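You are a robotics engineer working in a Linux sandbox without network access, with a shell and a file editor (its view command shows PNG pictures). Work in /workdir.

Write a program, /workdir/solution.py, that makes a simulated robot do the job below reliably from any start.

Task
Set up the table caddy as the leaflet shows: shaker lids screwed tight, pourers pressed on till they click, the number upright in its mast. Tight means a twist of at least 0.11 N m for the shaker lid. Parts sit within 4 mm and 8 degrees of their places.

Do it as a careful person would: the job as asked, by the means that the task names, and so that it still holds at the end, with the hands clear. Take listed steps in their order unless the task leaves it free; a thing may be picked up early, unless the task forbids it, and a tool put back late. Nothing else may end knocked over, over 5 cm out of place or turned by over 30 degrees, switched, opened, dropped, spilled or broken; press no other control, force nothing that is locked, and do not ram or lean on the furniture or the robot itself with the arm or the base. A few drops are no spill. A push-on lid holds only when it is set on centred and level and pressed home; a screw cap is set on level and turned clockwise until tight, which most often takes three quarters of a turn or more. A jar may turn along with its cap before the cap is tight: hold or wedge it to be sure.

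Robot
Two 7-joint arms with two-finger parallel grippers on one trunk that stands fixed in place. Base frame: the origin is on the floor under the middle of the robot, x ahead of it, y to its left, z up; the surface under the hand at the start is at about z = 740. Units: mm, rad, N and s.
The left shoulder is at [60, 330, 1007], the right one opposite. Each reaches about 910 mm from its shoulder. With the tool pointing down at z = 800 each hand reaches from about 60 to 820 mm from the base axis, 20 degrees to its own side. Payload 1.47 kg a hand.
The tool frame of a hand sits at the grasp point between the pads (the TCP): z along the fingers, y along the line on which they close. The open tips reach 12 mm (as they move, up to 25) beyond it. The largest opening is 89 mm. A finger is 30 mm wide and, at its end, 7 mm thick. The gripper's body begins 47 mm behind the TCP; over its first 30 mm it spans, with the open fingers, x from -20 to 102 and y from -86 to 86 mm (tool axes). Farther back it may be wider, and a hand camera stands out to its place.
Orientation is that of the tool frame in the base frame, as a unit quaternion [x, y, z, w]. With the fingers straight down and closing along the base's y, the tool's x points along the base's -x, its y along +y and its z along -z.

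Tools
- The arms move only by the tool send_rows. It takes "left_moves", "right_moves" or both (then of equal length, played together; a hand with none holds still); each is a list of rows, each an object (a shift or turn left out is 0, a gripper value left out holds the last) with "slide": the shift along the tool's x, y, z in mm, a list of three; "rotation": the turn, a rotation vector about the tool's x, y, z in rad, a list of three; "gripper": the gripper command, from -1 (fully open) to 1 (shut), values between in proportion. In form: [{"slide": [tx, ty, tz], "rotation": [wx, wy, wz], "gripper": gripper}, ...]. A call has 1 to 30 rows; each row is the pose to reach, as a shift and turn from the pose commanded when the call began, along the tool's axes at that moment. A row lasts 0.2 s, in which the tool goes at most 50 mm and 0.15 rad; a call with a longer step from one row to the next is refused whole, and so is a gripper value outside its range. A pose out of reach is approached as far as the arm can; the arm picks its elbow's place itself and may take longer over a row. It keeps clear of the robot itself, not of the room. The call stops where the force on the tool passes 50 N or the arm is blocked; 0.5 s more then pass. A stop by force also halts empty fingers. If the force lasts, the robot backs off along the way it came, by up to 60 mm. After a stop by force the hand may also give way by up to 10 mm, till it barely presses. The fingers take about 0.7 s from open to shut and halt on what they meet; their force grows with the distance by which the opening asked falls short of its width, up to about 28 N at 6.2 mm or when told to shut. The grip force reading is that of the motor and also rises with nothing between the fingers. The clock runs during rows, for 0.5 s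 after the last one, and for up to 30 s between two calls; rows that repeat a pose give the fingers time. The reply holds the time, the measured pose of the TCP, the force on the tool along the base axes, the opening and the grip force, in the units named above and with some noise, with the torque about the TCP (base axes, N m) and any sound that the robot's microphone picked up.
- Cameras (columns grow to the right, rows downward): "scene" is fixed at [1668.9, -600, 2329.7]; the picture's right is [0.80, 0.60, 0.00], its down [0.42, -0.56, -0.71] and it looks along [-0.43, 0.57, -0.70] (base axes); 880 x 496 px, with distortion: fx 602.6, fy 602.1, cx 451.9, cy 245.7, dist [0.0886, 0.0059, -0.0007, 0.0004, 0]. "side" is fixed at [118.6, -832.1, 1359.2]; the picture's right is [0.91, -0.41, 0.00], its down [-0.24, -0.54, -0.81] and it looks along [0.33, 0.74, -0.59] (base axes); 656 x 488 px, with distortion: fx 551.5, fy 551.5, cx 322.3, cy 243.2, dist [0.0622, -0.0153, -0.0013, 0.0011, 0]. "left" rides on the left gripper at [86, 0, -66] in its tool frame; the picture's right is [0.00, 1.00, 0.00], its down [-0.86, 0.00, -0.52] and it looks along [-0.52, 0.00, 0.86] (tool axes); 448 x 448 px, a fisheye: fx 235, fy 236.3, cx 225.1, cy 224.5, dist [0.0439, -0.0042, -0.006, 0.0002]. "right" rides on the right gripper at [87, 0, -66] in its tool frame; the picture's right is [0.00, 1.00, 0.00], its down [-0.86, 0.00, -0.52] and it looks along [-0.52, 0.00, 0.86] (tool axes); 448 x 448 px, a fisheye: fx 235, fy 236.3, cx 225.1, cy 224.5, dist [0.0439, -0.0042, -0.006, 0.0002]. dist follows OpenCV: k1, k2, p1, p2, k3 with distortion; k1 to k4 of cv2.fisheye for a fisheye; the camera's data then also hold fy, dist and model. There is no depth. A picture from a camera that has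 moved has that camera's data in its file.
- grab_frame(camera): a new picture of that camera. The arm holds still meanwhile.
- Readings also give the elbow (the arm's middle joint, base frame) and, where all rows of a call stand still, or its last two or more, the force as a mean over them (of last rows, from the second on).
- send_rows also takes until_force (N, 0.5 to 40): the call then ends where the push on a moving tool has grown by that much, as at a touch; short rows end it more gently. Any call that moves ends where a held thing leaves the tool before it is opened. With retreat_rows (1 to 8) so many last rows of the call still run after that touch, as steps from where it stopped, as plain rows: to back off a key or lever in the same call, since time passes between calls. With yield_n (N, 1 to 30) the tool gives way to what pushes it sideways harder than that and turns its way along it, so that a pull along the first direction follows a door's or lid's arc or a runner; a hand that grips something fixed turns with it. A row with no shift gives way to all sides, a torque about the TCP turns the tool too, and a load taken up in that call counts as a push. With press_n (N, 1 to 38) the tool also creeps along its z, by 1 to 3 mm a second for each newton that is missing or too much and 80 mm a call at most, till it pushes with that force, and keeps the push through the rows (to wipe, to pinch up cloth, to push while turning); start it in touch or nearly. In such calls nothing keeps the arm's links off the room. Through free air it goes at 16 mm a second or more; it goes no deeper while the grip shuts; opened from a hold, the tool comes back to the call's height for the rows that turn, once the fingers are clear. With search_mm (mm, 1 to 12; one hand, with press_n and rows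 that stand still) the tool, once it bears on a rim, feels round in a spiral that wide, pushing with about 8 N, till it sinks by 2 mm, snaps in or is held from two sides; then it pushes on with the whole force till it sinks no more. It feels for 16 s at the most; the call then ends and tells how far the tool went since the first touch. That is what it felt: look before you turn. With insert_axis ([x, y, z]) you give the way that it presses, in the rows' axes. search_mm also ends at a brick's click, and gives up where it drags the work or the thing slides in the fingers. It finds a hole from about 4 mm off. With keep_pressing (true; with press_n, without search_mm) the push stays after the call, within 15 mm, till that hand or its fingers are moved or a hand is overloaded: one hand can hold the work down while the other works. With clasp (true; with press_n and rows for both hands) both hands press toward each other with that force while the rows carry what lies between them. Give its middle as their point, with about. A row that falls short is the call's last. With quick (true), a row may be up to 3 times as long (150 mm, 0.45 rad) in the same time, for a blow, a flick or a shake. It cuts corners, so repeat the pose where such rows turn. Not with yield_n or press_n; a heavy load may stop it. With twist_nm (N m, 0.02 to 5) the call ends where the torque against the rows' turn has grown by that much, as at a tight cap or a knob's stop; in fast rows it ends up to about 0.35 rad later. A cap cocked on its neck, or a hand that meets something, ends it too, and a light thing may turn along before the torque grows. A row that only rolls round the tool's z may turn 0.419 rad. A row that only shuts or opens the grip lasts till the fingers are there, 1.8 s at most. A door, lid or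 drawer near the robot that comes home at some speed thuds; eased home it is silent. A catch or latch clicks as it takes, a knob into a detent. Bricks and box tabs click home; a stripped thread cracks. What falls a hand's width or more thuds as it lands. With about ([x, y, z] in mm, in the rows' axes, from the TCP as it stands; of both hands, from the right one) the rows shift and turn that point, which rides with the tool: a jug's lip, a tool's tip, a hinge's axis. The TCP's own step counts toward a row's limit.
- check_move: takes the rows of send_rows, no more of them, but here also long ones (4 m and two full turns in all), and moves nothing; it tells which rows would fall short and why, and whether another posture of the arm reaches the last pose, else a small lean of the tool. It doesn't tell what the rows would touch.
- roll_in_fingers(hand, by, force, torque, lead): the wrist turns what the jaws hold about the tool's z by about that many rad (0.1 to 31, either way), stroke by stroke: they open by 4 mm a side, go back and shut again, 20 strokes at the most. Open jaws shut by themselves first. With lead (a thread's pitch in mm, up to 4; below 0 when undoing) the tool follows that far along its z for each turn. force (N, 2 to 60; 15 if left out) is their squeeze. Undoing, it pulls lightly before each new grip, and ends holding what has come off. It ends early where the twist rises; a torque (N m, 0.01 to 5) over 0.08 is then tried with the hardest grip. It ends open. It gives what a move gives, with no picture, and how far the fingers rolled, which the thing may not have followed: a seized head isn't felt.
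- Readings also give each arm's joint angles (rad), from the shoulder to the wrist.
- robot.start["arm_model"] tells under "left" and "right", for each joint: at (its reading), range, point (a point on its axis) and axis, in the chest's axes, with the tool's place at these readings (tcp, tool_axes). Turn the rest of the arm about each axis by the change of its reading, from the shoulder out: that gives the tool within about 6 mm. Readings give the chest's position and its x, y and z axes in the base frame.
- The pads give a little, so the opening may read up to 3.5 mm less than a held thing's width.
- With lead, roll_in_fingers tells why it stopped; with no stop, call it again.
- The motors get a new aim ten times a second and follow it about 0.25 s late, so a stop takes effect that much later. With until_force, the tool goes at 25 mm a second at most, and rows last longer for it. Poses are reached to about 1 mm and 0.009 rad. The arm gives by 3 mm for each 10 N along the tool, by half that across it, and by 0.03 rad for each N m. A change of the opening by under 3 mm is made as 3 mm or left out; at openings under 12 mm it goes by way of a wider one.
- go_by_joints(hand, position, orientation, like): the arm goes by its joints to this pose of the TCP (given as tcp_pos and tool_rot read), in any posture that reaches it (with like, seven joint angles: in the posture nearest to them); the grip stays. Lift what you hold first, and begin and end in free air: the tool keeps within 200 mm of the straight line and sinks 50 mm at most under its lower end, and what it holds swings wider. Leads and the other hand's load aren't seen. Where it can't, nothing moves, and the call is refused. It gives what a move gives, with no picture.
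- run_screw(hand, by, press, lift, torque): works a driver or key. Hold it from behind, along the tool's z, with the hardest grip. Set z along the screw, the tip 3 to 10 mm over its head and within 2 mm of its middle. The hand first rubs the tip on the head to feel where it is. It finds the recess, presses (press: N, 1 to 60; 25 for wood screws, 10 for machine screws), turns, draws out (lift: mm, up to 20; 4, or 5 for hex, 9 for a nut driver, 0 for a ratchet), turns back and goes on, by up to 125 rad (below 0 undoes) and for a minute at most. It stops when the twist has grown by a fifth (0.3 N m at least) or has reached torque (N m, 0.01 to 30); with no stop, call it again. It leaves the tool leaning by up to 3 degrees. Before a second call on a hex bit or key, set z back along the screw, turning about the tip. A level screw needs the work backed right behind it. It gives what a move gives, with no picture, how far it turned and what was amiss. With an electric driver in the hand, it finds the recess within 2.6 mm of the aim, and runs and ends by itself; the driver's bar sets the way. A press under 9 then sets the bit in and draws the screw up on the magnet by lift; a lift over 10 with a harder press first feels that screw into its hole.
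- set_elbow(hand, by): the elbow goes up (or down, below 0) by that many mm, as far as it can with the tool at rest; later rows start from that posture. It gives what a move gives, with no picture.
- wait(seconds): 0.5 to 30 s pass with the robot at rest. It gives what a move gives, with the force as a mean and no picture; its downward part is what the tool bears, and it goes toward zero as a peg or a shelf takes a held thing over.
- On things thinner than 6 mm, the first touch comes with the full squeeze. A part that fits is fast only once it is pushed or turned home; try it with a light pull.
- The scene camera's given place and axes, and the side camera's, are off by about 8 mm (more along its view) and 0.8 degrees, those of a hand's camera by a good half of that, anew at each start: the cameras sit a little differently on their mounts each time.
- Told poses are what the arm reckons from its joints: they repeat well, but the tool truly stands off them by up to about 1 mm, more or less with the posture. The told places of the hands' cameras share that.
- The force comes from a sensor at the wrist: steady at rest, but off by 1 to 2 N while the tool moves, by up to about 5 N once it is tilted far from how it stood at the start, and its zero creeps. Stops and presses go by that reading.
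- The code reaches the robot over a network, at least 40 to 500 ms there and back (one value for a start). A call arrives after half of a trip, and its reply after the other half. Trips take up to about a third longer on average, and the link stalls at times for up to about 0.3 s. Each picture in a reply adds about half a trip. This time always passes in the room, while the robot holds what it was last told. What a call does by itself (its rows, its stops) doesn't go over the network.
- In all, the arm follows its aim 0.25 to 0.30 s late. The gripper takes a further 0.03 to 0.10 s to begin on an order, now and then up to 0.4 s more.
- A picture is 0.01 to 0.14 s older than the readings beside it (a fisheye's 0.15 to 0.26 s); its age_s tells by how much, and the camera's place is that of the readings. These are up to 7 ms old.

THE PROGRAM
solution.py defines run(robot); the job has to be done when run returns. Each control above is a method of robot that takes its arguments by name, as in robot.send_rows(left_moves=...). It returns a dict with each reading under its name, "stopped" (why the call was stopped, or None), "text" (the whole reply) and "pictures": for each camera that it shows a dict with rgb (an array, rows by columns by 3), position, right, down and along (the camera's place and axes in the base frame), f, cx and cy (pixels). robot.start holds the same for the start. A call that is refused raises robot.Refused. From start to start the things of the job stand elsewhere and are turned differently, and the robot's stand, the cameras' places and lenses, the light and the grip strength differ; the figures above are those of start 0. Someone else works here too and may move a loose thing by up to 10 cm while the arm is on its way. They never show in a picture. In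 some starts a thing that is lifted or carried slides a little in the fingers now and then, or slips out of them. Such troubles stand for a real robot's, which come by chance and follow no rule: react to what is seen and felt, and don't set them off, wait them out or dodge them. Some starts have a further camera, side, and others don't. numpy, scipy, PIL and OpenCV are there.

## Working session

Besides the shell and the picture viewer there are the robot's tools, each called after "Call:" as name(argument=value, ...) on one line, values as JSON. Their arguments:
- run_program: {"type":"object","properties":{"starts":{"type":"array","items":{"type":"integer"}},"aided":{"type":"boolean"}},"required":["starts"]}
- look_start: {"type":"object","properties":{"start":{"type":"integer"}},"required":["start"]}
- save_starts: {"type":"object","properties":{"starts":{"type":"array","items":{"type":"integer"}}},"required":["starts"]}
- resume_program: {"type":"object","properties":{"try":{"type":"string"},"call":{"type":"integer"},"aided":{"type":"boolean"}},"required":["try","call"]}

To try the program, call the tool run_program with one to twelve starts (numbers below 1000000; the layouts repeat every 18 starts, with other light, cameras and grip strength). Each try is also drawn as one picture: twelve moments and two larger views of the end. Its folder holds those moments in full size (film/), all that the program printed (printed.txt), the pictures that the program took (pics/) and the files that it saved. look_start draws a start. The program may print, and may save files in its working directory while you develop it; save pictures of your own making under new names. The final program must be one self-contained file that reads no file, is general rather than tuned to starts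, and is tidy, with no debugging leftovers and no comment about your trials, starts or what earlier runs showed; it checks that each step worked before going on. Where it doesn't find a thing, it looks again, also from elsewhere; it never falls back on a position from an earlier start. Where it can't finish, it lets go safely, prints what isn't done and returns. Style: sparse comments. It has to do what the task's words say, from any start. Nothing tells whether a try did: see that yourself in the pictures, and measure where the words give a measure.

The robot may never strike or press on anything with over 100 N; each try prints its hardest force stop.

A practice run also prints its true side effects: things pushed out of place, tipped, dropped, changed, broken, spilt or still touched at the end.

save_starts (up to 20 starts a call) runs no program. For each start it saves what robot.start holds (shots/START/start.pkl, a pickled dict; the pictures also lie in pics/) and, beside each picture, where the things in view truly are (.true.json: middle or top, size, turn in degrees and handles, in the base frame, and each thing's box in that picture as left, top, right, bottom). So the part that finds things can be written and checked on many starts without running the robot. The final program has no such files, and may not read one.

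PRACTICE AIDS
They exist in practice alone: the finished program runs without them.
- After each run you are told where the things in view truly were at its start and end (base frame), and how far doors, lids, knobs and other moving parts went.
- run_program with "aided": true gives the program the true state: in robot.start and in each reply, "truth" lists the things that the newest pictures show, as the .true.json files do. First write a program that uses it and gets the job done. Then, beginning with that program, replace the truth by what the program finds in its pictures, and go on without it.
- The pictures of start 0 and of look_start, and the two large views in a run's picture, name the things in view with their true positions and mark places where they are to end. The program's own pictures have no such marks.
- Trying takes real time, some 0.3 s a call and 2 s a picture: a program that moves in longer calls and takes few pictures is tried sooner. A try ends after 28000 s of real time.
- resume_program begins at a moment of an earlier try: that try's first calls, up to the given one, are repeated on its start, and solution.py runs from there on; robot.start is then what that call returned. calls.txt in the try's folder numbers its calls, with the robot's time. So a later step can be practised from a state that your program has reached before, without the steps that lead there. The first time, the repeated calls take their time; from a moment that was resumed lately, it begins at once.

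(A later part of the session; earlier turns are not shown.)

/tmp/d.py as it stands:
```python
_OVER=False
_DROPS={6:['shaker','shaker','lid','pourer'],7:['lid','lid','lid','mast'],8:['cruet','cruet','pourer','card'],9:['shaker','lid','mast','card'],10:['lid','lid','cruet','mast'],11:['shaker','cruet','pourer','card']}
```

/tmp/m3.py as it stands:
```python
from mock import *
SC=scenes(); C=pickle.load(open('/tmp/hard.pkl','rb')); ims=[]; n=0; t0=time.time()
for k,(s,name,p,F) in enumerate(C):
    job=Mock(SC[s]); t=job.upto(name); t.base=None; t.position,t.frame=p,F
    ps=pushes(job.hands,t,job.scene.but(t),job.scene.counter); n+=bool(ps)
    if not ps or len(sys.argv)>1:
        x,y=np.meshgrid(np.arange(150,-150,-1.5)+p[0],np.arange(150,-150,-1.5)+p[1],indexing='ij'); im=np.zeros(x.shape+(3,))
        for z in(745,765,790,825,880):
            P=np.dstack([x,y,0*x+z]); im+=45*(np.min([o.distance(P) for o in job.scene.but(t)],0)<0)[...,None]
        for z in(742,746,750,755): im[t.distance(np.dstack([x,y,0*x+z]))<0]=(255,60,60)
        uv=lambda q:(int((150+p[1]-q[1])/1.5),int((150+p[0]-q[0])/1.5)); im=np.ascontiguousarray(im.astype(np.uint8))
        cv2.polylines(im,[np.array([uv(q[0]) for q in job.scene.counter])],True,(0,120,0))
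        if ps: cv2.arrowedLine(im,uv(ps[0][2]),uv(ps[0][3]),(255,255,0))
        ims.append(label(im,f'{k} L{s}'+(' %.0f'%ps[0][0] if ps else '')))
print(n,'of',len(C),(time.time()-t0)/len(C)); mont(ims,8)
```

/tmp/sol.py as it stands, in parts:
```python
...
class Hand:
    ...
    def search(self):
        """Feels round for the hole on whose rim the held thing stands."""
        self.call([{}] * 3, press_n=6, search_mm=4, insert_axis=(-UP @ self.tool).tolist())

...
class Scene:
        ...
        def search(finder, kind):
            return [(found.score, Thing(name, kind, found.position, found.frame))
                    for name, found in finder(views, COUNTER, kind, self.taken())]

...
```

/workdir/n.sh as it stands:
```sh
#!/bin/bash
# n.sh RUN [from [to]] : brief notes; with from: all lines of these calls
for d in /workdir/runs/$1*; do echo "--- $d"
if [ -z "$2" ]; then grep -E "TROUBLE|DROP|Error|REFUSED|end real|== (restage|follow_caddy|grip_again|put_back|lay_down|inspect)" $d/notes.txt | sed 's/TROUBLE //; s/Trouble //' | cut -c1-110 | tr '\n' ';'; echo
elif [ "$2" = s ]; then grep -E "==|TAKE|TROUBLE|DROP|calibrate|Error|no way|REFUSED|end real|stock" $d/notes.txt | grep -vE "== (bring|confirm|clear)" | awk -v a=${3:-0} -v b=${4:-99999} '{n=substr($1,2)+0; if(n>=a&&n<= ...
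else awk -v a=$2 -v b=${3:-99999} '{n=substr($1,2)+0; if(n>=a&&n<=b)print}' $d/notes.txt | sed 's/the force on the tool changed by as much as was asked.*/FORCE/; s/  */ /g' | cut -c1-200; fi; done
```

```bash
cd /workdir && ls /tmp/*.py /tmp/*.pkl 2>&1 | tr '\n' ' '; echo; ls; ls -la runs/036_start103 runs/036_start100; du -sh runs dev shots 2>/dev/null; ls dev | tr '\n' ' '
```

```text
/tmp/c1.py /tmp/c2.py /tmp/c3.py /tmp/c4.py /tmp/d.py /tmp/e.py /tmp/e1.py /tmp/el.py /tmp/hard.pkl /tmp/m1.py /tmp/m2.py /tmp/m3.py /tmp/mast.pkl /tmp/mast.py /tmp/mast2.py /tmp/p1.py /tmp/p2.py /tmp/p3.py /tmp/p4.py /tmp/p5.py /tmp/p6.py /tmp/r45.py /tmp/rows.pkl /tmp/shelf.py /tmp/sol.py /tmp/t.py /tmp/t1.py /tmp/t10.py /tmp/t11.py /tmp/t12.py /tmp/t2.py /tmp/t3.py /tmp/t4.py /tmp/t5.py /tmp/t6.py /tmp/t7.py /tmp/t8.py /tmp/t9.py 
dev
lm.py
mont.py
n.sh
notes.txt
pics
runs
shots
solution.py
src
src_v1
src_v2
src_v3
src_v4
start0
tool_truth.py
v
runs/036_start100:
total 2012
drwxr-xr-x  2 agent agent    4096 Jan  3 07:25 .
drwxr-xr-x 90 agent agent    4096 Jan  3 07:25 ..
-rw-r--r--  1 agent agent   12178 Jan  1  1970 calls.txt
-rw-r--r--  1 agent agent 1581901 Jan  1  1970 film.png
-rw-r--r--  1 agent agent  273084 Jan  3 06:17 fits.pkl
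-rw-r--r--  1 agent agent   80312 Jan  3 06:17 notes.txt
-rw-r--r--  1 agent agent       0 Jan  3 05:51 printed.txt
-rw-r--r--  1 agent agent   96999 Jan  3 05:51 solution.py

runs/036_start103:
total 2652
drwxr-xr-x  2 agent agent    4096 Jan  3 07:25 .
drwxr-xr-x 90 agent agent    4096 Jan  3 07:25 ..
-rw-r--r--  1 agent agent   30300 Jan  1  1970 calls.txt
-rw-r--r--  1 agent agent 1602438 Jan  1  1970 film.png
-rw-r--r--  1 agent agent  780793 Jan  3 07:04 fits.pkl
-rw-r--r--  1 agent agent  183336 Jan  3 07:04 notes.txt
-rw-r--r--  1 agent agent     499 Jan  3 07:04 printed.txt
-rw-r--r--  1 agent agent   96999 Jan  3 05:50 solution.py
744M	runs
268K	dev
89M	shots
ba.py build.py cam.py crops.py data.py e1.py e10.py e11.py e12.py e13.py e14.py e15.py e16.py e17.py e18.py e2.py e3.py e4.py e5.py e6.py e7.py e8.py e9.py ed.py f.py h.py m1.py m2.py mock.py mounts.pkl mounts_ba.pkl moved.py plot_layouts.py scenes.pkl setlib.py sets.py starts.py survey.py t_all.py t_ba.py t_cal.py t_jar.py t_lid.py t_plan.py t_rz.py t_stock.py trace.py x1.py x2.py x3.py x4.py x5.py xlib.py 
```

```bash
cd /workdir && ls -la runs/*/log.pkl | awk '{print $5/1e6,$9}' | tr '\n' ';'; echo; mkdir -p dev/tmp && cp /tmp/m1.py /tmp/m3.py /tmp/hard.pkl /tmp/d.py dev/tmp/; ./n.sh 036; cat dev/f.py dev/h.py
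```

```text
26.4141 runs/004_start0/log.pkl;9.08929 runs/005_start0/log.pkl;7.87749 runs/006_start0/log.pkl;8.48398 runs/007_start0/log.pkl;12.7253 runs/008_start0/log.pkl;12.8347 runs/010_start0/log.pkl;7.38245 runs/011_start0/log.pkl;9.8062 runs/012_start0/log.pkl;4.35272 runs/013_start0/log.pkl;7.38072 runs/014_start0/log.pkl;1.21264 runs/015_start0/log.pkl;10.3047 runs/016_start0/log.pkl;6.0625 runs/017_start0/log.pkl;8.48021 runs/018_start11/log.pkl;7.87523 runs/019_start0/log.pkl;7.87483 runs/019_start1/log.pkl;7.8747 runs/019_start2/log.pkl;7.87522 runs/019_start3/log.pkl;7.87523 runs/019_start4/log.pkl;7.87512 runs/019_start5/log.pkl;7.87537 runs/019_start6/log.pkl;7.87484 runs/019_start7/log.pkl;7.87511 runs/019_start8/log.pkl;7.875 runs/020_start10/log.pkl;7.87538 runs/020_start12/log.pkl;7.87512 runs/020_start13/log.pkl;7.87499 runs/020_start14/log.pkl;7.87535 runs/020_start15/log.pkl;7.87551 runs/020_start16/log.pkl;7.8751 runs/020_start17/log.pkl;7.87494 runs/020_start29/log.pkl;7.87512 runs/020_start9/log.pkl;5e-06 runs/021_start0/log.pkl;10.9106 runs/022_start0/log.pkl;29.0936 runs/023_start0/log.pkl;33.944 runs/023_start1/log.pkl;22.4275 runs/023_start2/log.pkl;40.6098 runs/024_start1/log.pkl;40.6114 runs/025_start0/log.pkl;40.6098 runs/025_start1/log.pkl;40.6112 runs/025_start3/log.pkl;36.3684 runs/033_start2/log.pkl;35.7624 runs/033_start5/log.pkl;37.5597 runs/033_start7/log.pkl;
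--- /workdir/runs/036_start100
[540 945s] == inspect;[555 965s] end real 1530;
--- /workdir/runs/036_start101
[73 134s] Lost the caddy is not where it was;[73 134s] == follow_caddy right;[81 143s] the cheese cannot be set down as it is held;[81 143s] == put_back right;[162 288s] Lost the caddy is not where it was;[162 288s] == follow_caddy right;[170 297s] the cheese cannot be set down as it is held;[170 297s] == put_back right;[399 722s] the lid slipped out of the hand;[457 796s] == restage lid ;[554 1003s] == restage lid ;[554 1003s] == restage lid ;[575 1042s] == restage lid ;[582 1055s] Lost the lid is not where it was;[639 1127s] == restage lid ;[639 1127s] == restage lid ;[658 1187s] == restage lid ;[665 1199s] Lost the lid is not where it was;[721 1270s] == restage lid ;[721 1270s] == restage lid ;[742 1345s] == restage lid ;[749 1358s] Lost the lid is not where it was;[805 1429s] == restage lid ;[805 1429s] == restage lid ;[823 1496s] the lid slipped out of the hand;[880 1568s] == restage lid ;[880 1568s] == restage lid ;[899 1629s] == restage lid ;[943 1712s] the hand cannot turn back;[1001 1791s] == grip_again ;[1156 2064s] == restage pourer ;[1286 2271s] == inspect;[1301 2292s] end real 3214;
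--- /workdir/runs/036_start102
[55 85s] not found: card;[260 521s] Lost the lid is not where it was;[721 1359s] == restage pourer ;[811 1513s] == restage card ;[841 1513s] == restage card ;[849 1551s] Lost the card is not where it was;[906 1638s] == restage card ;[906 1638s] == restage card ;[916 1677s] Lost the card is not where it was;[1008 1842s] == inspect;[1023 1867s] end real 2704;
--- /workdir/runs/036_start103
[298 521s] == restage lid ;[439 768s] == restage pourer ;[465 807s] == restage pourer ;[489 836s] == restage pourer ;[512 862s] == restage pourer ;[544 906s] no grasp takes the pourer to its place;[601 977s] == restage pourer ;[668 1106s] == restage pourer ;[697 1150s] Lost the pourer is not where it was;[754 1222s] == restage pourer ;[781 1280s] Lost the pourer is not where it was;[840 1355s] == restage pourer ;[867 1412s] Lost the pourer is not where it was;[926 1488s] == restage pourer ;[1044 1747s] the mast does not go in;[1082 1868s] the mast does not go in;[1119 1983s] the mast does not go in;[1157 2105s] the mast does not go in;[1194 2222s] the mast does not go in;[1232 2330s] the mast does not go in;[1269 2445s] the mast does not go in;[1307 2566s] the mast does not go in;[1308 2568s] == put_back left;[1320 2607s] end real 4426;
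--- /workdir/runs/036_start104
[458 823s] == restage pourer ;[484 868s] the right hand was stopped: stopped in row 17 (right hand): the arm was blocked (forearm on somethi;[646 1130s] == inspect;[661 1151s] end real 1764;
--- /workdir/runs/036_start105
[146 282s] the herbs cannot be set down as it is held;[147 284s] == put_back left;[400 770s] Lost the lid is not where it was;[562 1078s] the right hand was stopped: stopped in row 5 (right hand): the held thing left the tool; the comma;[563 1080s] == put_back right;[639 1211s] the right hand was stopped: stopped in row 5 (right hand): the held thing left the tool; the comma;[640 1213s] == put_back right;[762 1411s] the right hand has no way there;[763 1415s] == put_back right;[872 1607s] == restage pourer ;[899 1655s] == restage pourer ;[1022 1862s] == inspect;[1037 1885s] end real 2697;
--- /workdir/runs/036_start106
[118 195s] Lost the herbs is not where it was;[601 1003s] == inspect;[616 1022s] end real 1591;
--- /workdir/runs/036_start107
[64 117s] Lost the cheese is not where it was;[636 1095s] == inspect;[651 1116s] end real 1752;
--- /workdir/runs/036_start108
[209 356s] Lost the lid is not where it was;[518 872s] == restage pourer ;[547 920s] the right hand was stopped: stopped in row 11 (right hand): the arm was blocked (forearm on somethi;[611 1019s] the right hand was stopped: stopped in row 13 (right hand): the arm was blocked (forearm on someth;[673 1115s] the right hand was stopped: stopped in row 14 (right hand): the arm was blocked (forearm on someth;[730 1184s] == restage pourer ;[849 1380s] == inspect;[864 1398s] end real 2052;
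--- /workdir/runs/036_start109
[415 740s] == restage pourer ;[477 840s] == restage pourer ;[571 973s] the mast is not seen well in the hand;[620 1051s] == inspect;[635 1072s] end real 1703;
--- /workdir/runs/036_start110
[89 156s] Lost the chili is not where it was;[277 483s] the lid slipped out of the hand;[600 1028s] == restage pourer ;[662 1127s] == restage pourer ;[788 1342s] == inspect;[804 1363s] end real 2075;
--- /workdir/runs/036_start111
[88 163s] Lost the chili is not where it was;[490 907s] == restage pourer ;[608 1108s] == inspect;[623 1130s] end real 1673;
from h import *
def rdir(r): return sorted(glob.glob(f'/workdir/runs/{r}*'))[0]
def load_run(r):
    d=rdir(r); L=pickle.load(open(d+'/log.pkl','rb')); F=pickle.load(open(d+'/fits.pkl','rb')); return L,F
def rview(L,i):
    e=L[i]; v=mkview(e,{e['cam']:e['mount']}); v.white=e['white']; v.index=i; return v
def scene_of(f):
    sc=Scene(); sc.things=[Thing(*t) for t in f['things']]; t=Thing(f['name'],f['kind'],*f['start']); sc.things.append(t); return sc,t
def showfit(L,f,size=200,zoom=2,raw=False,pos=None,fr=None):
    v=rview(L,f['view']); pos=f['position'] if pos is None else pos; fr=f['frame'] if fr is None else fr
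    e=placed(shape_of(f["kind"],Thing("",f["kind"],pos,fr).pitch)((v.eye-pos)@fr),pos,fr); sc,t=scene_of(f); ok=~sc.hidden(t)(e[:,0],v)&v.colours(e[:,0])[1]
    return crop(v,e[:,0].mean(0),size,zoom,[] if raw else [(e[ok,0],(255,0,255)),(e[~ok,0],(0,160,255))])
if __name__=='__main__':
    r,size,zoom,cols,*idx=sys.argv[1:]; L,F=load_run(r); ims=[]
    for i in idx:
        raw=i.endswith('r'); k=int(i.rstrip('r')); ims.append(label(showfit(L,F[k],int(size),int(zoom),raw),f"{k} {F[k]['name']} {F[k]['score']:.2f}"))
    mont(ims,int(cols))
import sys,time,pickle,glob
sys.path.insert(0,'/workdir/dev')
from build import source
from data import *
open('/tmp/sol.py','w').write(source()); sys.path.insert(0,'/tmp')
from sol import *
import sol
def mkview(e,mount=None):
    h=e['cam']; s=e['state']
    v=View(e['pic'],np.array(s[h+'_tcp_pos'],float),Rotation.from_quat(s[h+'_tool_rot']).as_matrix(),s[h+'_grip_width'],np.zeros(6) if mount is None else mount[h]); v.hand=h; v.tag=e['tag']; v.truth=e.get('truth')
    return v
def rload(r): return pickle.load(open(glob.glob(f'/workdir/runs/{r}*')[0]+'/log.pkl','rb'))
def whiten(vs):
    for h in('left','right'):
        g=[v for v in vs if v.hand==h]
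        if not g: continue
        c=np.vstack([v.counter_colours() for v in g]); tint=np.median(c/c.mean(1,keepdims=True),0)
        for v in g: v.balance(tint)
def mont(ims,cols,name='a',scale=1):
    ims=[np.clip(i,0,255).astype(np.uint8) for i in ims]; ims=[np.dstack([i]*3) if i.ndim==2 else i for i in ims]
    H=max(i.shape[0] for i in ims);W=max(i.shape[1] for i in ims)
    ims=[cv2.copyMakeBorder(np.ascontiguousarray(i),0,H-i.shape[0]+2,0,W-i.shape[1]+2,cv2.BORDER_CONSTANT) for i in ims]
    while len(ims)%cols: ims.append(np.zeros_like(ims[0]))
    im=np.vstack([np.hstack(ims[i:i+cols]) for i in range(0,len(ims),cols)])
    if scale!=1: im=cv2.resize(im,None,fx=scale,fy=scale,interpolation=cv2.INTER_AREA if scale<1 else cv2.INTER_CUBIC)
    cv2.imwrite(f'/workdir/v/{name}.png',im[...,::-1])
def top(a): return np.ascontiguousarray(a.swapaxes(0,1)[::-1,::-1])
def label(im,t):
    im=np.ascontiguousarray(np.clip(im,0,255).astype(np.uint8)); cv2.putText(im,str(t),(3,12),0,.45,(0,255,255),1); return im
def survey(s):
    M=pickle.load(open('/workdir/dev/mounts.pkl','rb'))[s]; L=load(s); vs=[mkview(e,M) for e in L[2:]]; whiten(vs); return vs,truth(L)
def crop(v,P,size=50,zoom=4,draw=()):
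    c=v.project(np.array(P,float)); A=np.array([[zoom,0,size*zoom/2-zoom*c[0]],[0,zoom,size*zoom/2-zoom*c[1]]])
    im=np.clip(cv2.warpAffine(v.rgb/v.white*165,A,(size*zoom,size*zoom),flags=cv2.INTER_CUBIC),0,255).astype(np.uint8)
    for pts,col in draw:
        for u in v.project(pts)@A[:,:2].T+A[:,2]: cv2.circle(im,(int(u[0]*8),int(u[1]*8)),8,col,-1,cv2.LINE_AA,3)
    return im[::-1,::-1]
def gn(views,outline,p,scale,wi=(4,3,2,2,1.5,1.5,1.5,1.5),damp=.3):
    p=np.array(p,float); scale=np.array(scale,float)
    for w in wi:
        J=[];O=[];Wt=[]
        for v in views:
            e,seen=outline(p,v); t=Trace(v,e,7); o,wt=t.nearest(w); wt=wt*seen
            J.append(np.stack([((v.project(outline(p+d,v)[0][:,0])-t.at)*t.normal).sum(1)*100 for d in np.diag(scale/100)],1)); O.append(o); Wt.append(wt)
        J=np.vstack(J);O=np.hstack(O);Wt=np.hstack(Wt); p+=scale*np.linalg.solve(J.T*Wt@J+damp*np.eye(len(p)),J.T*Wt@O)
    return p,np.sqrt((Wt*O**2).sum()/Wt.sum())
def views0(r,idx):
    M=pickle.load(open('/workdir/dev/mounts_ba.pkl','rb'))[0]; L=rload(r); vs=[mkview(L[i],M) for i in idx]
    for v in vs: v.balance(np.float32([174,148,119.5] if v.hand=='left' else [151,124,100]))
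    return vs
def shown(v,o,P,size=130,zoom=3):
    e,seen=o; return crop(v,P,size,zoom,[(e[seen,0],(255,0,255))])
def rg(r,z,n,whole,pos,eye,c=(0,0),F=np.eye(3)):
    a=np.linspace(0,2*PI,n,endpoint=False); e=np.stack([np.array([*c,z])+r*heading(a),heading(a+PI/2)],1); f=facing(e,(eye-pos)@F); return placed(e,pos,F),(f if whole>0 else ~f if whole<0 else f|True)
cat=lambda parts:(np.vstack([a for a,b in parts]),np.hstack([b for a,b in parts]))
def drawn(v,shape,pos,F,size=130,zoom=3,c=None):
    e=placed(shape((v.eye-pos)@F),pos,F); return crop(v,e[:,0].mean(0) if c is None else c,size,zoom,[(e[:,0],(255,0,255))])
```

```bash
cd /workdir && ./n.sh 036_start103 990 1022 | cut -c1-190
```

```text
--- /workdir/runs/036_start103
[990 1605s] > l 4 [629.5 182.3 894.9] 49.8 -0.3 F [0.0, -0.3, 0.2] Tz -0.02 w 12.8 j67 [1.108, 0.867] 
[991 1607s] > l 6 [629.4 182.2 934.6] 49.8 -0.3 F [0.3, -0.5, 0.0] Tz -0.01 w 12.8 j67 [1.197, 0.894] 
[991 1607s] == seat_mast mast
[992 1607s] TAKE mast left cost 1.7 yaw -56 lean 24 set 272
[993 1608s] > l 1 {'g': 0.19} [629.3 182.2 934.5] 49.8 -0.3 F [0.3, -0.4, 0.0] Tz -0.01 w 35.7 j67 [1.197, 0.894] 
[995 1609s] > l 3 [629.2 182.5 958.4] 49.8 -0.3 F [0.2, -0.4, 0.1] Tz -0.02 w 35.7 j67 [1.255, 0.906] 
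[996 1613s] > l 17 [ 623.7 -131.6 963.4] -56.2 24.0 F [-0.8, -0.6, 0.1] Tz 0.04 w 35.7 j67 [0.831, -0.499] 
[997 1616s] > l 10 {'until_force': 12} [ 623.9 -132. 926.6] -56.2 24.0 F [-0.6, -0.7, 0.2] Tz 0.03 w 35.7 j67 [0.752, -0.538] 
[998 1616s] look 138
[998 1616s] fit 509 holder v 138 (12, 12, 0, 0, 0, 4) score 0.69 seen 0.91 d [0.7 0.2 0. ] 
[998 1616s] fit 510 holder v 138 (2.5, 2.5, 2.5, 0, 0, 0.6666666666666666) score 0.74 seen 0.91 d [ 1. 0.2 -2.9] 
[998 1616s] fit 511 holder v 138 (2.5, 2.5, 2.5, 0, 0, 0.6666666666666666) score 0.74 seen 0.91 d [ 1. 0.2 -2.9] 
[998 1616s] fit 512 mast v 138 (0, 4, 0, 0, 0, 6) score 0.63 seen 1.00 d [-0. 0.1 0. ] 
[998 1616s] fit 513 mast v 138 (0.0, 2.5, 2.5, 0, 0, 1.0) score 0.64 seen 1.00 d [0. 0.1 1. ] 
[998 1616s] fit 514 mast v 138 (0.0, 2.5, 2.5, 0, 0, 1.0) score 0.64 seen 1.00 d [-0. 0.1 1. ] 
[999 1617s] > l 3 [ 623.1 -132.9 916.7] -56.2 24.1 F [-0.4, -0.8, 0.1] Tz 0.02 w 35.7 j67 [0.73, -0.543] 
[1000 1620s] > l 9 {'until_force': 8} [ 623.2 -133.1 883.7] -56.2 24.1 F [-0.6, -0.6, 0.2] Tz 0.03 w 35.7 j67 [0.66, -0.564] 
[1001 1620s] look 139
[1001 1620s] fit 515 mast v 139 (0, 5, 0, 0, 0, 6) score 0.52 seen 0.85 d [-0. -0.1 0. ] 
[1001 1620s] fit 516 mast v 139 (0.0, 2.5, 2.5, 0, 0, 1.0) score 0.51 seen 0.85 d [-0. -0.1 -0.1] 
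[1001 1620s] fit 517 mast v 139 (0.0, 2.5, 2.5, 0, 0, 1.0) score 0.52 seen 0.84 d [-0. -0.1 0.2] 
[1002 1621s] > l 1 {'g': 1} [ 623.3 -133. 884. ] -56.6 24.0 F [-0.7, -0.5, 0.6] Tz 0.04 w 11.9 j67 [0.661, -0.572] 
[1003 1623s] > l 5 [ 622.8 -132.8 912.5] -56.6 23.9 F [-0.6, -0.8, -0.1] Tz 0.03 w 11.9 j67 [0.719, -0.55] 
[1003 1623s] == bring left 
[1005 1624s] > l 3 [ 622.1 -132.9 938.4] -56.7 24.0 F [-0.5, -0.7, -0.2] Tz 0.02 w 11.9 j67 [0.775, -0.531] 
[1006 1628s] > l 16 [630.4 119.2 947.7] -88.0 23.7 F [-0.1, -0.8, -0.3] Tz -0.01 w 11.9 j67 [1.093, -1.611] 
[1007 1630s] > l 7 {'until_force': 12} [630.2 118.4 924.2] -88.0 23.7 F [0.0, -1.0, -0.6] Tz -0.02 w 11.9 j67 [1.042, -1.639] 
[1008 1630s] look 140
[1008 1630s] HELD 519 mast v 140 0.22 0.45 0.24 0.22 0.25 0.08 0.25 d [-0. -0.6 11.3] 
[1008 1630s] fit 532 caddy v 140 (12, 12, 0, 0, 0, 4) score 0.74 seen 0.24 d [-0.1 -0.1 0. ] 
[1008 1630s] fit 533 caddy v 140 (2.5, 2.5, 2.5, 0, 0, 0.6666666666666666) score 0.75 seen 0.24 d [-0.1 -0.1 0.4] 
[1008 1630s] fit 534 caddy v 140 (2.5, 2.5, 2.5, 0, 0, 0.6666666666666666) score 0.75 seen 0.24 d [-0.1 -0.1 0.4] 
[1010 1632s] > l 3 [630.9 118.4 936.5] -88.0 23.6 F [-0.1, -1.1, -0.6] Tz -0.01 w 11.9 j67 [1.066, -1.621] 
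[1011 1633s] > l 3 [631.9 118.8 936.1] -88.0 24.1 F [-0.1, -0.9, -0.2] Tz -0.01 w 11.9 j67 [1.07, -1.63] 
[1012 1635s] > l 7 {'until_force': 12} [631.1 118.8 911.9] -88.0 24.1 F [0.1, -1.2, -0.2] Tz -0.03 w 11.9 j67 [1.019, -1.66] 
[1013 1635s] look 141
[1013 1635s] HELD 536 mast v 141 0.44 0.44 0.36 0.45 0.29 0.19 0.31 d [-0. -0.1 -2.7] 
[1013 1635s] fit 549 caddy v 141 (12, 12, 0, 0, 0, 4) score 0.73 seen 0.23 d [-0.3 0.1 0. ] 
[1013 1635s] fit 550 caddy v 141 (2.5, 2.5, 2.5, 0, 0, 0.6666666666666666) score 0.73 seen 0.24 d [-0.2 0.1 0.3] 
[1013 1635s] fit 551 caddy v 141 (2.5, 2.5, 2.5, 0, 0, 0.6666666666666666) score 0.73 seen 0.24 d [-0.2 0.1 0.3] 
[1014 1637s] > l 3 [631.9 118.9 914.6] -88.0 24.1 F [-0.1, -1.0, -0.6] Tz -0.02 w 11.9 j67 [1.025, -1.656] 
[1015 1640s] > l 19 {'until_force': 4} [631.3 118.5 887. ] -88.0 24.1 F [-0.2, -0.6, 0.5] Tz -0.02 w 11.9 j67 [0.969, -1.689] FORCE
[1016 1658s] > l 3 {'press_n': 6, 'search_mm': 4} [630.8 118.1 886.7] -88.8 24.1 F [0.8, -1.2, 4.7] Tz -0.02 w 11.9 j67 [0.958, -1.695] {'the left tool went since the first touch': [-0.7, -0
[1017 1659s] > l 6 [630. 118.2 909.6] -87.0 23.9 F [-0.1, -1.1, -0.4] Tz -0.02 w 11.9 j67 [1.002, -1.627] 
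[1017 1659s] == bring left 
[1019 1661s] > l 4 [628.9 118.3 941.1] -86.3 23.8 F [-0.1, -1.1, -0.6] Tz -0.02 w 11.9 j67 [1.058, -1.574] 
[1020 1662s] > l 3 [629.8 117.9 940.6] -86.9 23.9 F [-0.1, -1.0, -0.5] Tz -0.01 w 11.9 j67 [1.063, -1.581] 
[1021 1664s] > l 8 {'until_force': 12} [629.7 118.7 909.7] -86.8 23.9 F [0.4, -0.9, -0.1] Tz -0.02 w 11.9 j67 [0.995, -1.621] 
[1022 1664s] look 142
[1022 1664s] HELD 553 mast v 142 0.54 0.50 0.25 0.36 0.42 0.36 0.37 d [-0. 0.8 0.2] 
[1022 1664s] fit 566 caddy v 142 (12, 12, 0, 0, 0, 4) score 0.73 seen 0.23 d [0.2 0.2 0. ] 
[1022 1664s] fit 567 caddy v 142 (2.5, 2.5, 2.5, 0, 0, 0.6666666666666666) score 0.73 seen 0.23 d [0.2 0.2 0. ] 
[1022 1664s] fit 568 caddy v 142 (2.5, 2.5, 2.5, 0, 0, 0.6666666666666666) score 0.73 seen 0.23 d [0.2 0.2 0. ] 
```

View /workdir/runs/036_start103/film.png

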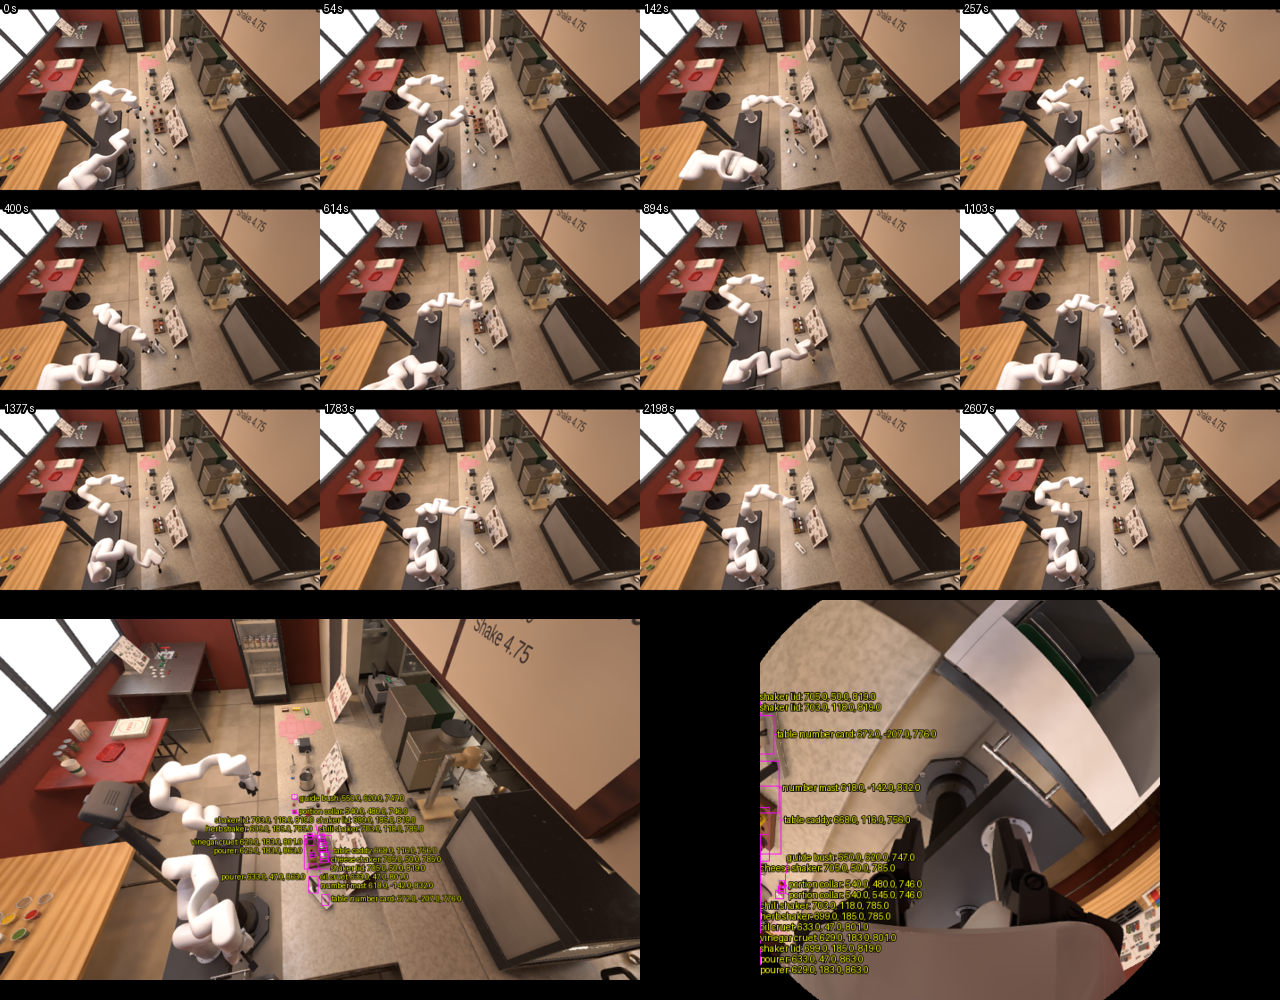

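```bash
cd /workdir && for d in runs/036*; do echo "$d"; grep -E "HELD.* (mast|card) |TAKE (mast|card)" $d/notes.txt | head -7 | cut -c1-120; done
```

```text
runs/036_start100
[484 849s] TAKE mast right cost 0.8 yaw 88 lean 0 set 24
[503 881s]   HELD 353 mast v 64 0.67 0.67 0.66 0.56 0.58 0.52 0.43 d [0.  0.2 2.7] 
[511 892s] TAKE card right cost 0.7 yaw 88 lean 0 set 24
[526 913s]   HELD 386 card v 69 0.78 0.78 0.78 0.67 0.71 0.64 0.69 d [ 0.  -0.2 -2.9] 
runs/036_start101
[1229 2185s] TAKE mast right cost 1.1 yaw 81 lean 0 set 448
[1245 2207s]   HELD 556 mast v 202 0.58 0.61 0.61 0.51 0.53 0.47 0.53 d [-0.  -0.4 -3.2] 
[1253 2217s] TAKE card right cost 1.4 yaw 81 lean 0 set 448
[1268 2237s]   HELD 589 card v 207 0.70 0.86 0.85 0.86 0.86 0.70 0.77 d [ -0.   -0.5 -11.2] 
[1272 2240s]   HELD 609 card v 208 0.85 0.85 0.86 0.67 0.78 0.67 0.69 d [-0.   0.   1.3] 
runs/036_start102
[787 1470s] TAKE mast right cost 0.1 yaw 86 lean 0 set -262
[804 1501s]   HELD 390 mast v 93 0.53 0.53 0.53 0.47 0.49 0.39 0.49 d [-0.  -0.3  1.7] 
[842 1513s] TAKE card right cost 0.2 yaw -90 lean -8 set -70
[907 1638s] TAKE card right cost 0.3 yaw 270 lean -16 set -80
[976 1766s] TAKE card right cost 0.5 yaw 86 lean 0 set 98
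[991 1802s]   HELD 438 card v 127 0.77 0.77 0.80 0.61 0.78 0.41 0.56 d [-0.   0.   1.9] 
runs/036_start103
[992 1607s] TAKE mast left cost 1.7 yaw -56 lean 24 set 272
[1008 1630s]   HELD 519 mast v 140 0.22 0.45 0.24 0.22 0.25 0.08 0.25 d [-0.  -0.6 11.3] 
[1013 1635s]   HELD 536 mast v 141 0.44 0.44 0.36 0.45 0.29 0.19 0.31 d [-0.  -0.1 -2.7] 
[1022 1664s]   HELD 553 mast v 142 0.54 0.50 0.25 0.36 0.42 0.36 0.37 d [-0.   0.8  0.2] 
[1031 1694s]   HELD 570 mast v 143 0.60 0.54 0.52 0.54 0.42 0.35 0.30 d [ 0.   0.2 -2.8] 
[1040 1723s]   HELD 587 mast v 144 0.41 0.42 0.44 0.37 0.25 0.37 0.25 d [-0.  -0.8  3.9] 
[1046 1749s]   HELD 604 mast v 145 0.45 0.45 0.21 0.45 0.27 0.23 0.30 d [ 0.  -0.   0.4] 
runs/036_start104
[587 1032s] TAKE mast right cost 1.6 yaw 81 lean 16 set 92
[603 1055s]   HELD 369 mast v 79 0.38 0.48 0.56 0.43 0.56 0.43 0.45 d [ 0.  -0.8 -5.3] 
[611 1066s] TAKE card right cost 2.4 yaw 81 lean 16 set -268
[626 1086s]   HELD 402 card v 84 0.85 0.85 0.85 0.85 0.77 0.55 0.77 d [ 0.  -0.8 -2.2] 
runs/036_start105
[968 1766s] TAKE mast right cost 0.1 yaw 91 lean 0 set 86
[985 1797s]   HELD 496 mast v 145 0.59 0.59 0.57 0.48 0.53 0.44 0.46 d [-0.  -0.2  1.5] 
[993 1808s] TAKE card right cost 0.4 yaw 91 lean 0 set 86
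[1008 1830s]   HELD 529 card v 150 0.81 0.81 0.82 0.62 0.81 0.64 0.64 d [-0.   0.1  0.3] 
runs/036_start106
[548 918s] TAKE mast right cost 0.1 yaw 83 lean 0 set 88
[564 943s]   HELD 365 mast v 78 0.63 0.57 0.57 0.51 0.53 0.52 0.47 d [-0.  -0.4 -0.3] 
[572 954s] TAKE card right cost 0.4 yaw 83 lean 0 set -272
[587 973s]   HELD 398 card v 83 0.89 0.89 0.85 0.88 0.85 0.67 0.74 d [-0.  -0.3 -1. ] 
runs/036_start107
[582 1005s] TAKE mast right cost 1.9 yaw 90 lean 16 set 82
[599 1034s]   HELD 364 mast v 78 0.46 0.46 0.46 0.48 0.47 0.48 0.47 d [-0.  -0.5  1. ] 
[607 1044s] TAKE card right cost 2.5 yaw 90 lean 16 set -278
[622 1065s]   HELD 397 card v 83 0.85 0.85 0.85 0.85 0.76 0.66 0.76 d [-0.  -0.5  0.7] 
runs/036_start108
[796 1298s] TAKE mast right cost 0.4 yaw 84 lean 0 set 351
[812 1321s]   HELD 402 mast v 121 0.72 0.72 0.73 0.56 0.55 0.32 0.39 d [ 0.  -0.6  1.5] 
[820 1331s] TAKE card right cost 0.9 yaw -96 lean 0 set 351
[835 1351s]   HELD 435 card v 126 0.83 0.83 0.85 0.69 0.74 0.69 0.72 d [ 0.  -0.1 -3.2] 
runs/036_start109
[544 935s] TAKE mast right cost 1.5 yaw 70 lean 16 set -271
[561 962s]   HELD 377 mast v 68 0.43 0.43 0.42 0.51 0.51 0.51 0.31 d [ -0.    0.1 -12.7] 
[566 967s]   HELD 394 mast v 69 0.42 0.43 0.47 0.43 0.47 0.20 0.19 d [-0.  -0.4 -9.1] 
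[573 975s]   HELD 425 mast v 71 0.22 0.41 0.42 0.31 0.34 0.32 0.31 d [ 0.   0.7 11.5] 
[577 980s]   HELD 439 mast v 72 0.43 0.42 0.47 0.30 0.28 0.31 0.33 d [-0.  -0.2  3.9] 
[585 990s] TAKE card right cost 2.0 yaw 70 lean 16 set 89
[600 1010s]   HELD 472 card v 77 0.82 0.82 0.82 0.82 0.74 0.63 0.72 d [-0.   0.4  1.1] 
runs/036_start110
[736 1251s] TAKE mast right cost 1.8 yaw -79 lean 8 set 3
[751 1277s]   HELD 425 mast v 98 0.65 0.65 0.64 0.43 0.58 0.45 0.44 d [-0.   0.5  2.7] 
[759 1287s] TAKE card right cost 2.0 yaw -79 lean 8 set 3
[774 1310s]   HELD 458 card v 103 0.85 0.85 0.85 0.85 0.78 0.63 0.60 d [-0.  -0.1 -2.5] 
runs/036_start111
[555 1020s] TAKE mast right cost 0.0 yaw 90 lean 0 set 448
[571 1043s]   HELD 380 mast v 80 0.52 0.52 0.54 0.49 0.50 0.38 0.37 d [0.  0.5 1.6] 
[579 1055s] TAKE card right cost 0.5 yaw 90 lean 0 set 449
[594 1077s]   HELD 413 card v 85 0.74 0.75 0.76 0.61 0.75 0.62 0.64 d [0.  0.  0.1] 
```

```bash
cd /workdir && grep -h "HELD" runs/036*/notes.txt | grep -vE "mast|card" | python3 -c "
import sys,re,numpy as np
n=0
for l in sys.stdin:
    d=[float(x) for x in re.search(r'd \[(.*?)\]',l).group(1).split()]; n+=1
    s=[float(x) for x in re.search(r'v \d+ (.*) d',l).group(1).split()]
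    if np.abs(d).max()>2 or s[0]<0.4: print(l.strip()[:110])
print(n)"
```

```text
[73 134s]   HELD 19 cheese v 15 0.60 0.62 0.66 0.46 0.47 0.46 0.47 d [ 2.6 -0.6  5.3]
[162 288s]   HELD 53 cheese v 33 0.57 0.62 0.65 0.45 0.43 0.44 0.48 d [ 3.8 -0.7  5.3]
[303 521s]   HELD 147 herbs v 61 0.52 0.52 0.64 0.45 0.41 0.35 0.44 d [-2.3 -0.5  4.5]
[494 887s]   HELD 228 lid v 87 0.74 0.74 0.74 0.28 0.63 0.29 0.29 d [ 0.1 -0.2  2.1]
[332 658s]   HELD 165 lid v 61 0.75 0.75 0.77 0.26 0.43 0.24 0.25 d [ 0.7 -0.3  2.1]
[124 229s]   HELD 79 herbs v 25 0.51 0.54 0.46 0.40 0.42 0.43 0.44 d [-3.1 -1.   5.9]
[142 267s]   HELD 113 herbs v 27 0.54 0.62 0.61 0.55 0.49 0.50 0.50 d [-4.   0.2  3.4]
[321 617s]   HELD 207 lid v 52 0.75 0.75 0.76 0.41 0.42 0.24 0.26 d [ 0.9 -0.2  2.4]
[221 362s]   HELD 122 lid v 44 0.74 0.74 0.75 0.35 0.36 0.21 0.22 d [-0.2  0.1  2.1]
[282 478s]   HELD 152 lid v 48 0.29 0.82 0.84 0.27 0.28 0.32 0.32 d [-0.3 -0.2  6.5]
[301 527s]   HELD 170 lid v 38 0.66 0.68 0.68 0.22 0.26 0.21 0.25 d [0.7 0.1 4. ]
[189 325s]   HELD 93 herbs v 39 0.43 0.65 0.68 0.65 0.68 0.49 0.46 d [-0.1 -0.1 -5.7]
[351 606s]   HELD 168 lid v 63 0.30 0.77 0.83 0.27 0.29 0.25 0.28 d [ 4.  -0.   9.4]
128
```

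```bash
cd /workdir && grep -l "HELD 152 lid v 48" runs/036*/notes.txt; grep -l "HELD 168 lid v 63" runs/036*/notes.txt;  grep -l "HELD 170 lid v 38" runs/036*/notes.txt; ./n.sh 036_start108 270 288 | grep -v " fit "| cut -c1-170; ./n.sh 036_start110 334 358 | grep -v " fit "| cut -c1-170
```

```text
runs/036_start106/notes.txt
runs/036_start110/notes.txt
runs/036_start100/notes.txt
runs/036_start104/notes.txt
runs/036_start109/notes.txt
--- /workdir/runs/036_start108
[271 450s] > r 21 [ 310. -391.2 824.6] 20.1 -16.2 F [-0.4, 0.0, -0.2] Tz 0.01 w 65.5 j67 [1.552, 0.374] 
[272 451s] > r 5 {'until_force': 12} [ 310.2 -391.2 812.5] 20.1 -16.2 F [-0.3, -0.3, 0.6] Tz -0.01 w 65.5 j67 [1.525, 0.38] 
[273 451s] look 46
[274 453s] > r 3 [ 309.3 -391.6 800.8] 19.9 -16.2 F [0.2, 0.2, 0.4] Tz 0.0 w 65.5 j67 [1.499, 0.387] 
[275 455s] > r 9 {'until_force': 8} [ 310.1 -391.5 767.5] 20.0 -16.2 F [0.0, 0.0, 0.5] Tz -0.01 w 65.5 j67 [1.44, 0.419] 
[276 455s] look 47
[277 458s] > r 1 {'g': 1} [ 310.1 -391.5 767.6] 20.0 -16.2 F [0.0, 0.0, 0.5] Tz 0.0 w 46.4 j67 [1.44, 0.419] 
[278 459s] > r 5 [ 309.6 -391.7 795.9] 20.0 -16.2 F [0.3, -0.3, -0.1] Tz -0.03 w 46.4 j67 [1.491, 0.393] 
[278 459s] == bring right 
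[279 461s] > r 0 {'by': 250} [ 309.7 -391.8 795.5] 19.9 -16.2 F [-0.4, -0.1, 0.6] Tz 0.0 w 46.4 j67 [0.878, -0.113] {'right hand out of reach, approached as far as the ar
[281 462s] > r 3 [ 310.5 -391.6 807.5] 20.0 -16.3 F [-0.1, -0.2, -0.2] Tz -0.01 w 46.4 j67 [0.935, -0.12] 
[282 465s] > r 14 [319.6 -91.1 891.9] 20.0 -16.3 F [-0.2, -0.1, 0.3] Tz -0.01 w 46.4 j67 [1.159, 0.33] 
[283 467s] > r 5 {'until_force': 12} [319.7 -91.4 880.2] 20.0 -16.3 F [-0.1, 0.0, 0.2] Tz -0.01 w 46.4 j67 [1.126, 0.316] 
[284 467s] look 48
[284 467s] HELD 153 lid v 48 0.68 0.68 0.68 0.26 0.26 0.26 0.29 d [-0.3 -0.2 1.1] 
[285 470s] > r 6 [357.3 -77.4 858.3] 20.0 -16.3 F [0.0, 0.4, 0.2] Tz 0.0 w 46.4 j67 [1.098, 0.192] 
[286 473s] > r 17 {'until_force': 4} [356.8 -77.3 843.4] 20.0 -16.3 F [-0.3, -0.4, 0.9] Tz -0.01 w 46.4 j67 [1.059, 0.171] FORCE
[286 473s] == tighten right 
[287 474s] > r 3 {'g': 1} [357.6 -77. 843.3] 19.9 -16.4 F [-2.4, -0.4, 5.1] Tz -0.04 w 46.4 j67 [1.061, 0.171] 
[288 477s] > r 10 {'twist_nm': 0.1} [357.4 -78.2 843. ] -39.8 -16.3 F [-2.0, 0.1, 4.8] Tz 0.0 w 46.4 j67 [0.831, 1.007] 
--- /workdir/runs/036_start110
[334 556s] look 60
[334 556s] stock [] caddy(580,44) leaflet(812,0) shelf(1257,0) holder(727,-292) cheese*(515,6) mast*(719,-248) card*(735,-331) chili*(582,9) herbs*(650,13) lid*(515,6) vi
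[334 556s] == screw_lid chili
[335 556s] TAKE lid right cost 1.7 yaw 30 lean -8 set 30
[336 582s] > r 1 {'g': -0.48} [ 470. -404.9 1009.7] -119.9 -0.1 F [-0.3, 0.0, 0.1] Tz -0.01 w 66.1 j67 [1.319, 1.513] 
[338 588s] > r 22 [ 498.6 -422.4 830. ] 22.7 -7.7 F [-0.4, 0.0, 0.2] Tz -0.01 w 66.1 j67 [0.969, -0.18] 
[339 589s] > r 3 [ 501. -423.5 823.4] 30.0 -7.7 F [-0.5, -0.1, 0.0] Tz 0.0 w 66.1 j67 [0.969, -0.26] 
[340 591s] > r 5 {'until_force': 12} [ 500.8 -423.8 810.9] 30.0 -7.8 F [-0.5, -0.4, 0.3] Tz 0.01 w 66.1 j67 [0.946, -0.239] 
[341 591s] look 61
[342 592s] > r 3 [ 499.7 -423.6 798.6] 30.0 -7.8 F [-0.5, -0.4, 0.1] Tz -0.01 w 66.1 j67 [0.923, -0.22] 
[343 595s] > r 9 {'until_force': 8} [ 500.1 -423.7 766.2] 30.0 -7.8 F [-0.4, -0.3, 0.1] Tz 0.0 w 66.1 j67 [0.869, -0.168] 
[344 595s] look 62
[345 597s] > r 1 {'g': 1} [ 500.1 -423.7 766.2] 30.0 -7.8 F [-0.3, -0.3, 0.2] Tz 0.0 w 45.8 j67 [0.869, -0.168] 
[346 599s] > r 5 [ 500. -423.1 793.6] 30.0 -7.8 F [-0.4, -0.3, 0.0] Tz -0.01 w 45.8 j67 [0.918, -0.206] 
[346 599s] == bring right 
[348 600s] > r 3 [ 500. -423. 810.5] 30.0 -7.8 F [-0.2, -0.2, -0.3] Tz -0.02 w 45.8 j67 [0.944, -0.237] 
[349 604s] > r 18 [547.4 -10.5 896.6] 30.0 -7.8 F [-0.5, -0.3, -0.1] Tz -0.01 w 45.8 j67 [1.393, 0.407] 
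[350 606s] > r 6 {'until_force': 12} [547.2 -10.5 878.3] 30.0 -7.8 F [-0.3, -0.1, 0.2] Tz 0.01 w 45.8 j67 [1.354, 0.414] 
[351 606s] look 63
[351 606s] HELD 168 lid v 63 0.30 0.77 0.83 0.27 0.29 0.25 0.28 d [ 4. -0. 9.4] 
[353 609s] > r 3 [546.6 -10.2 892.8] 30.0 -7.8 F [-0.4, -0.3, -0.4] Tz 0.0 w 45.8 j67 [1.382, 0.405] 
[354 610s] > r 3 [545.1 -11.6 892.5] 30.0 -7.8 F [-0.2, -0.4, 0.0] Tz -0.01 w 45.8 j67 [1.377, 0.407] 
[355 612s] > r 7 {'until_force': 12} [544.8 -11.4 868.5] 30.0 -7.8 F [-0.5, -0.3, -0.1] Tz 0.0 w 45.8 j67 [1.333, 0.426] 
[356 612s] look 64
[356 612s] HELD 188 lid v 64 0.78 0.78 0.84 0.41 0.39 0.27 0.29 d [-0.3 -0.2 0.2] 
[357 614s] > r 5 [579.3 8.2 848.2] 30.0 -7.8 F [-0.6, -0.2, -0.2] Tz 0.0 w 45.8 j67 [1.384, 0.389] 
[358 618s] > r 17 {'until_force': 4} [579.4 8.2 830.1] 30.0 -7.7 F [-0.4, -0.5, 0.4] Tz -0.01 w 45.8 j67 [1.346, 0.394] FORCE
[358 618s] == tighten right 
```

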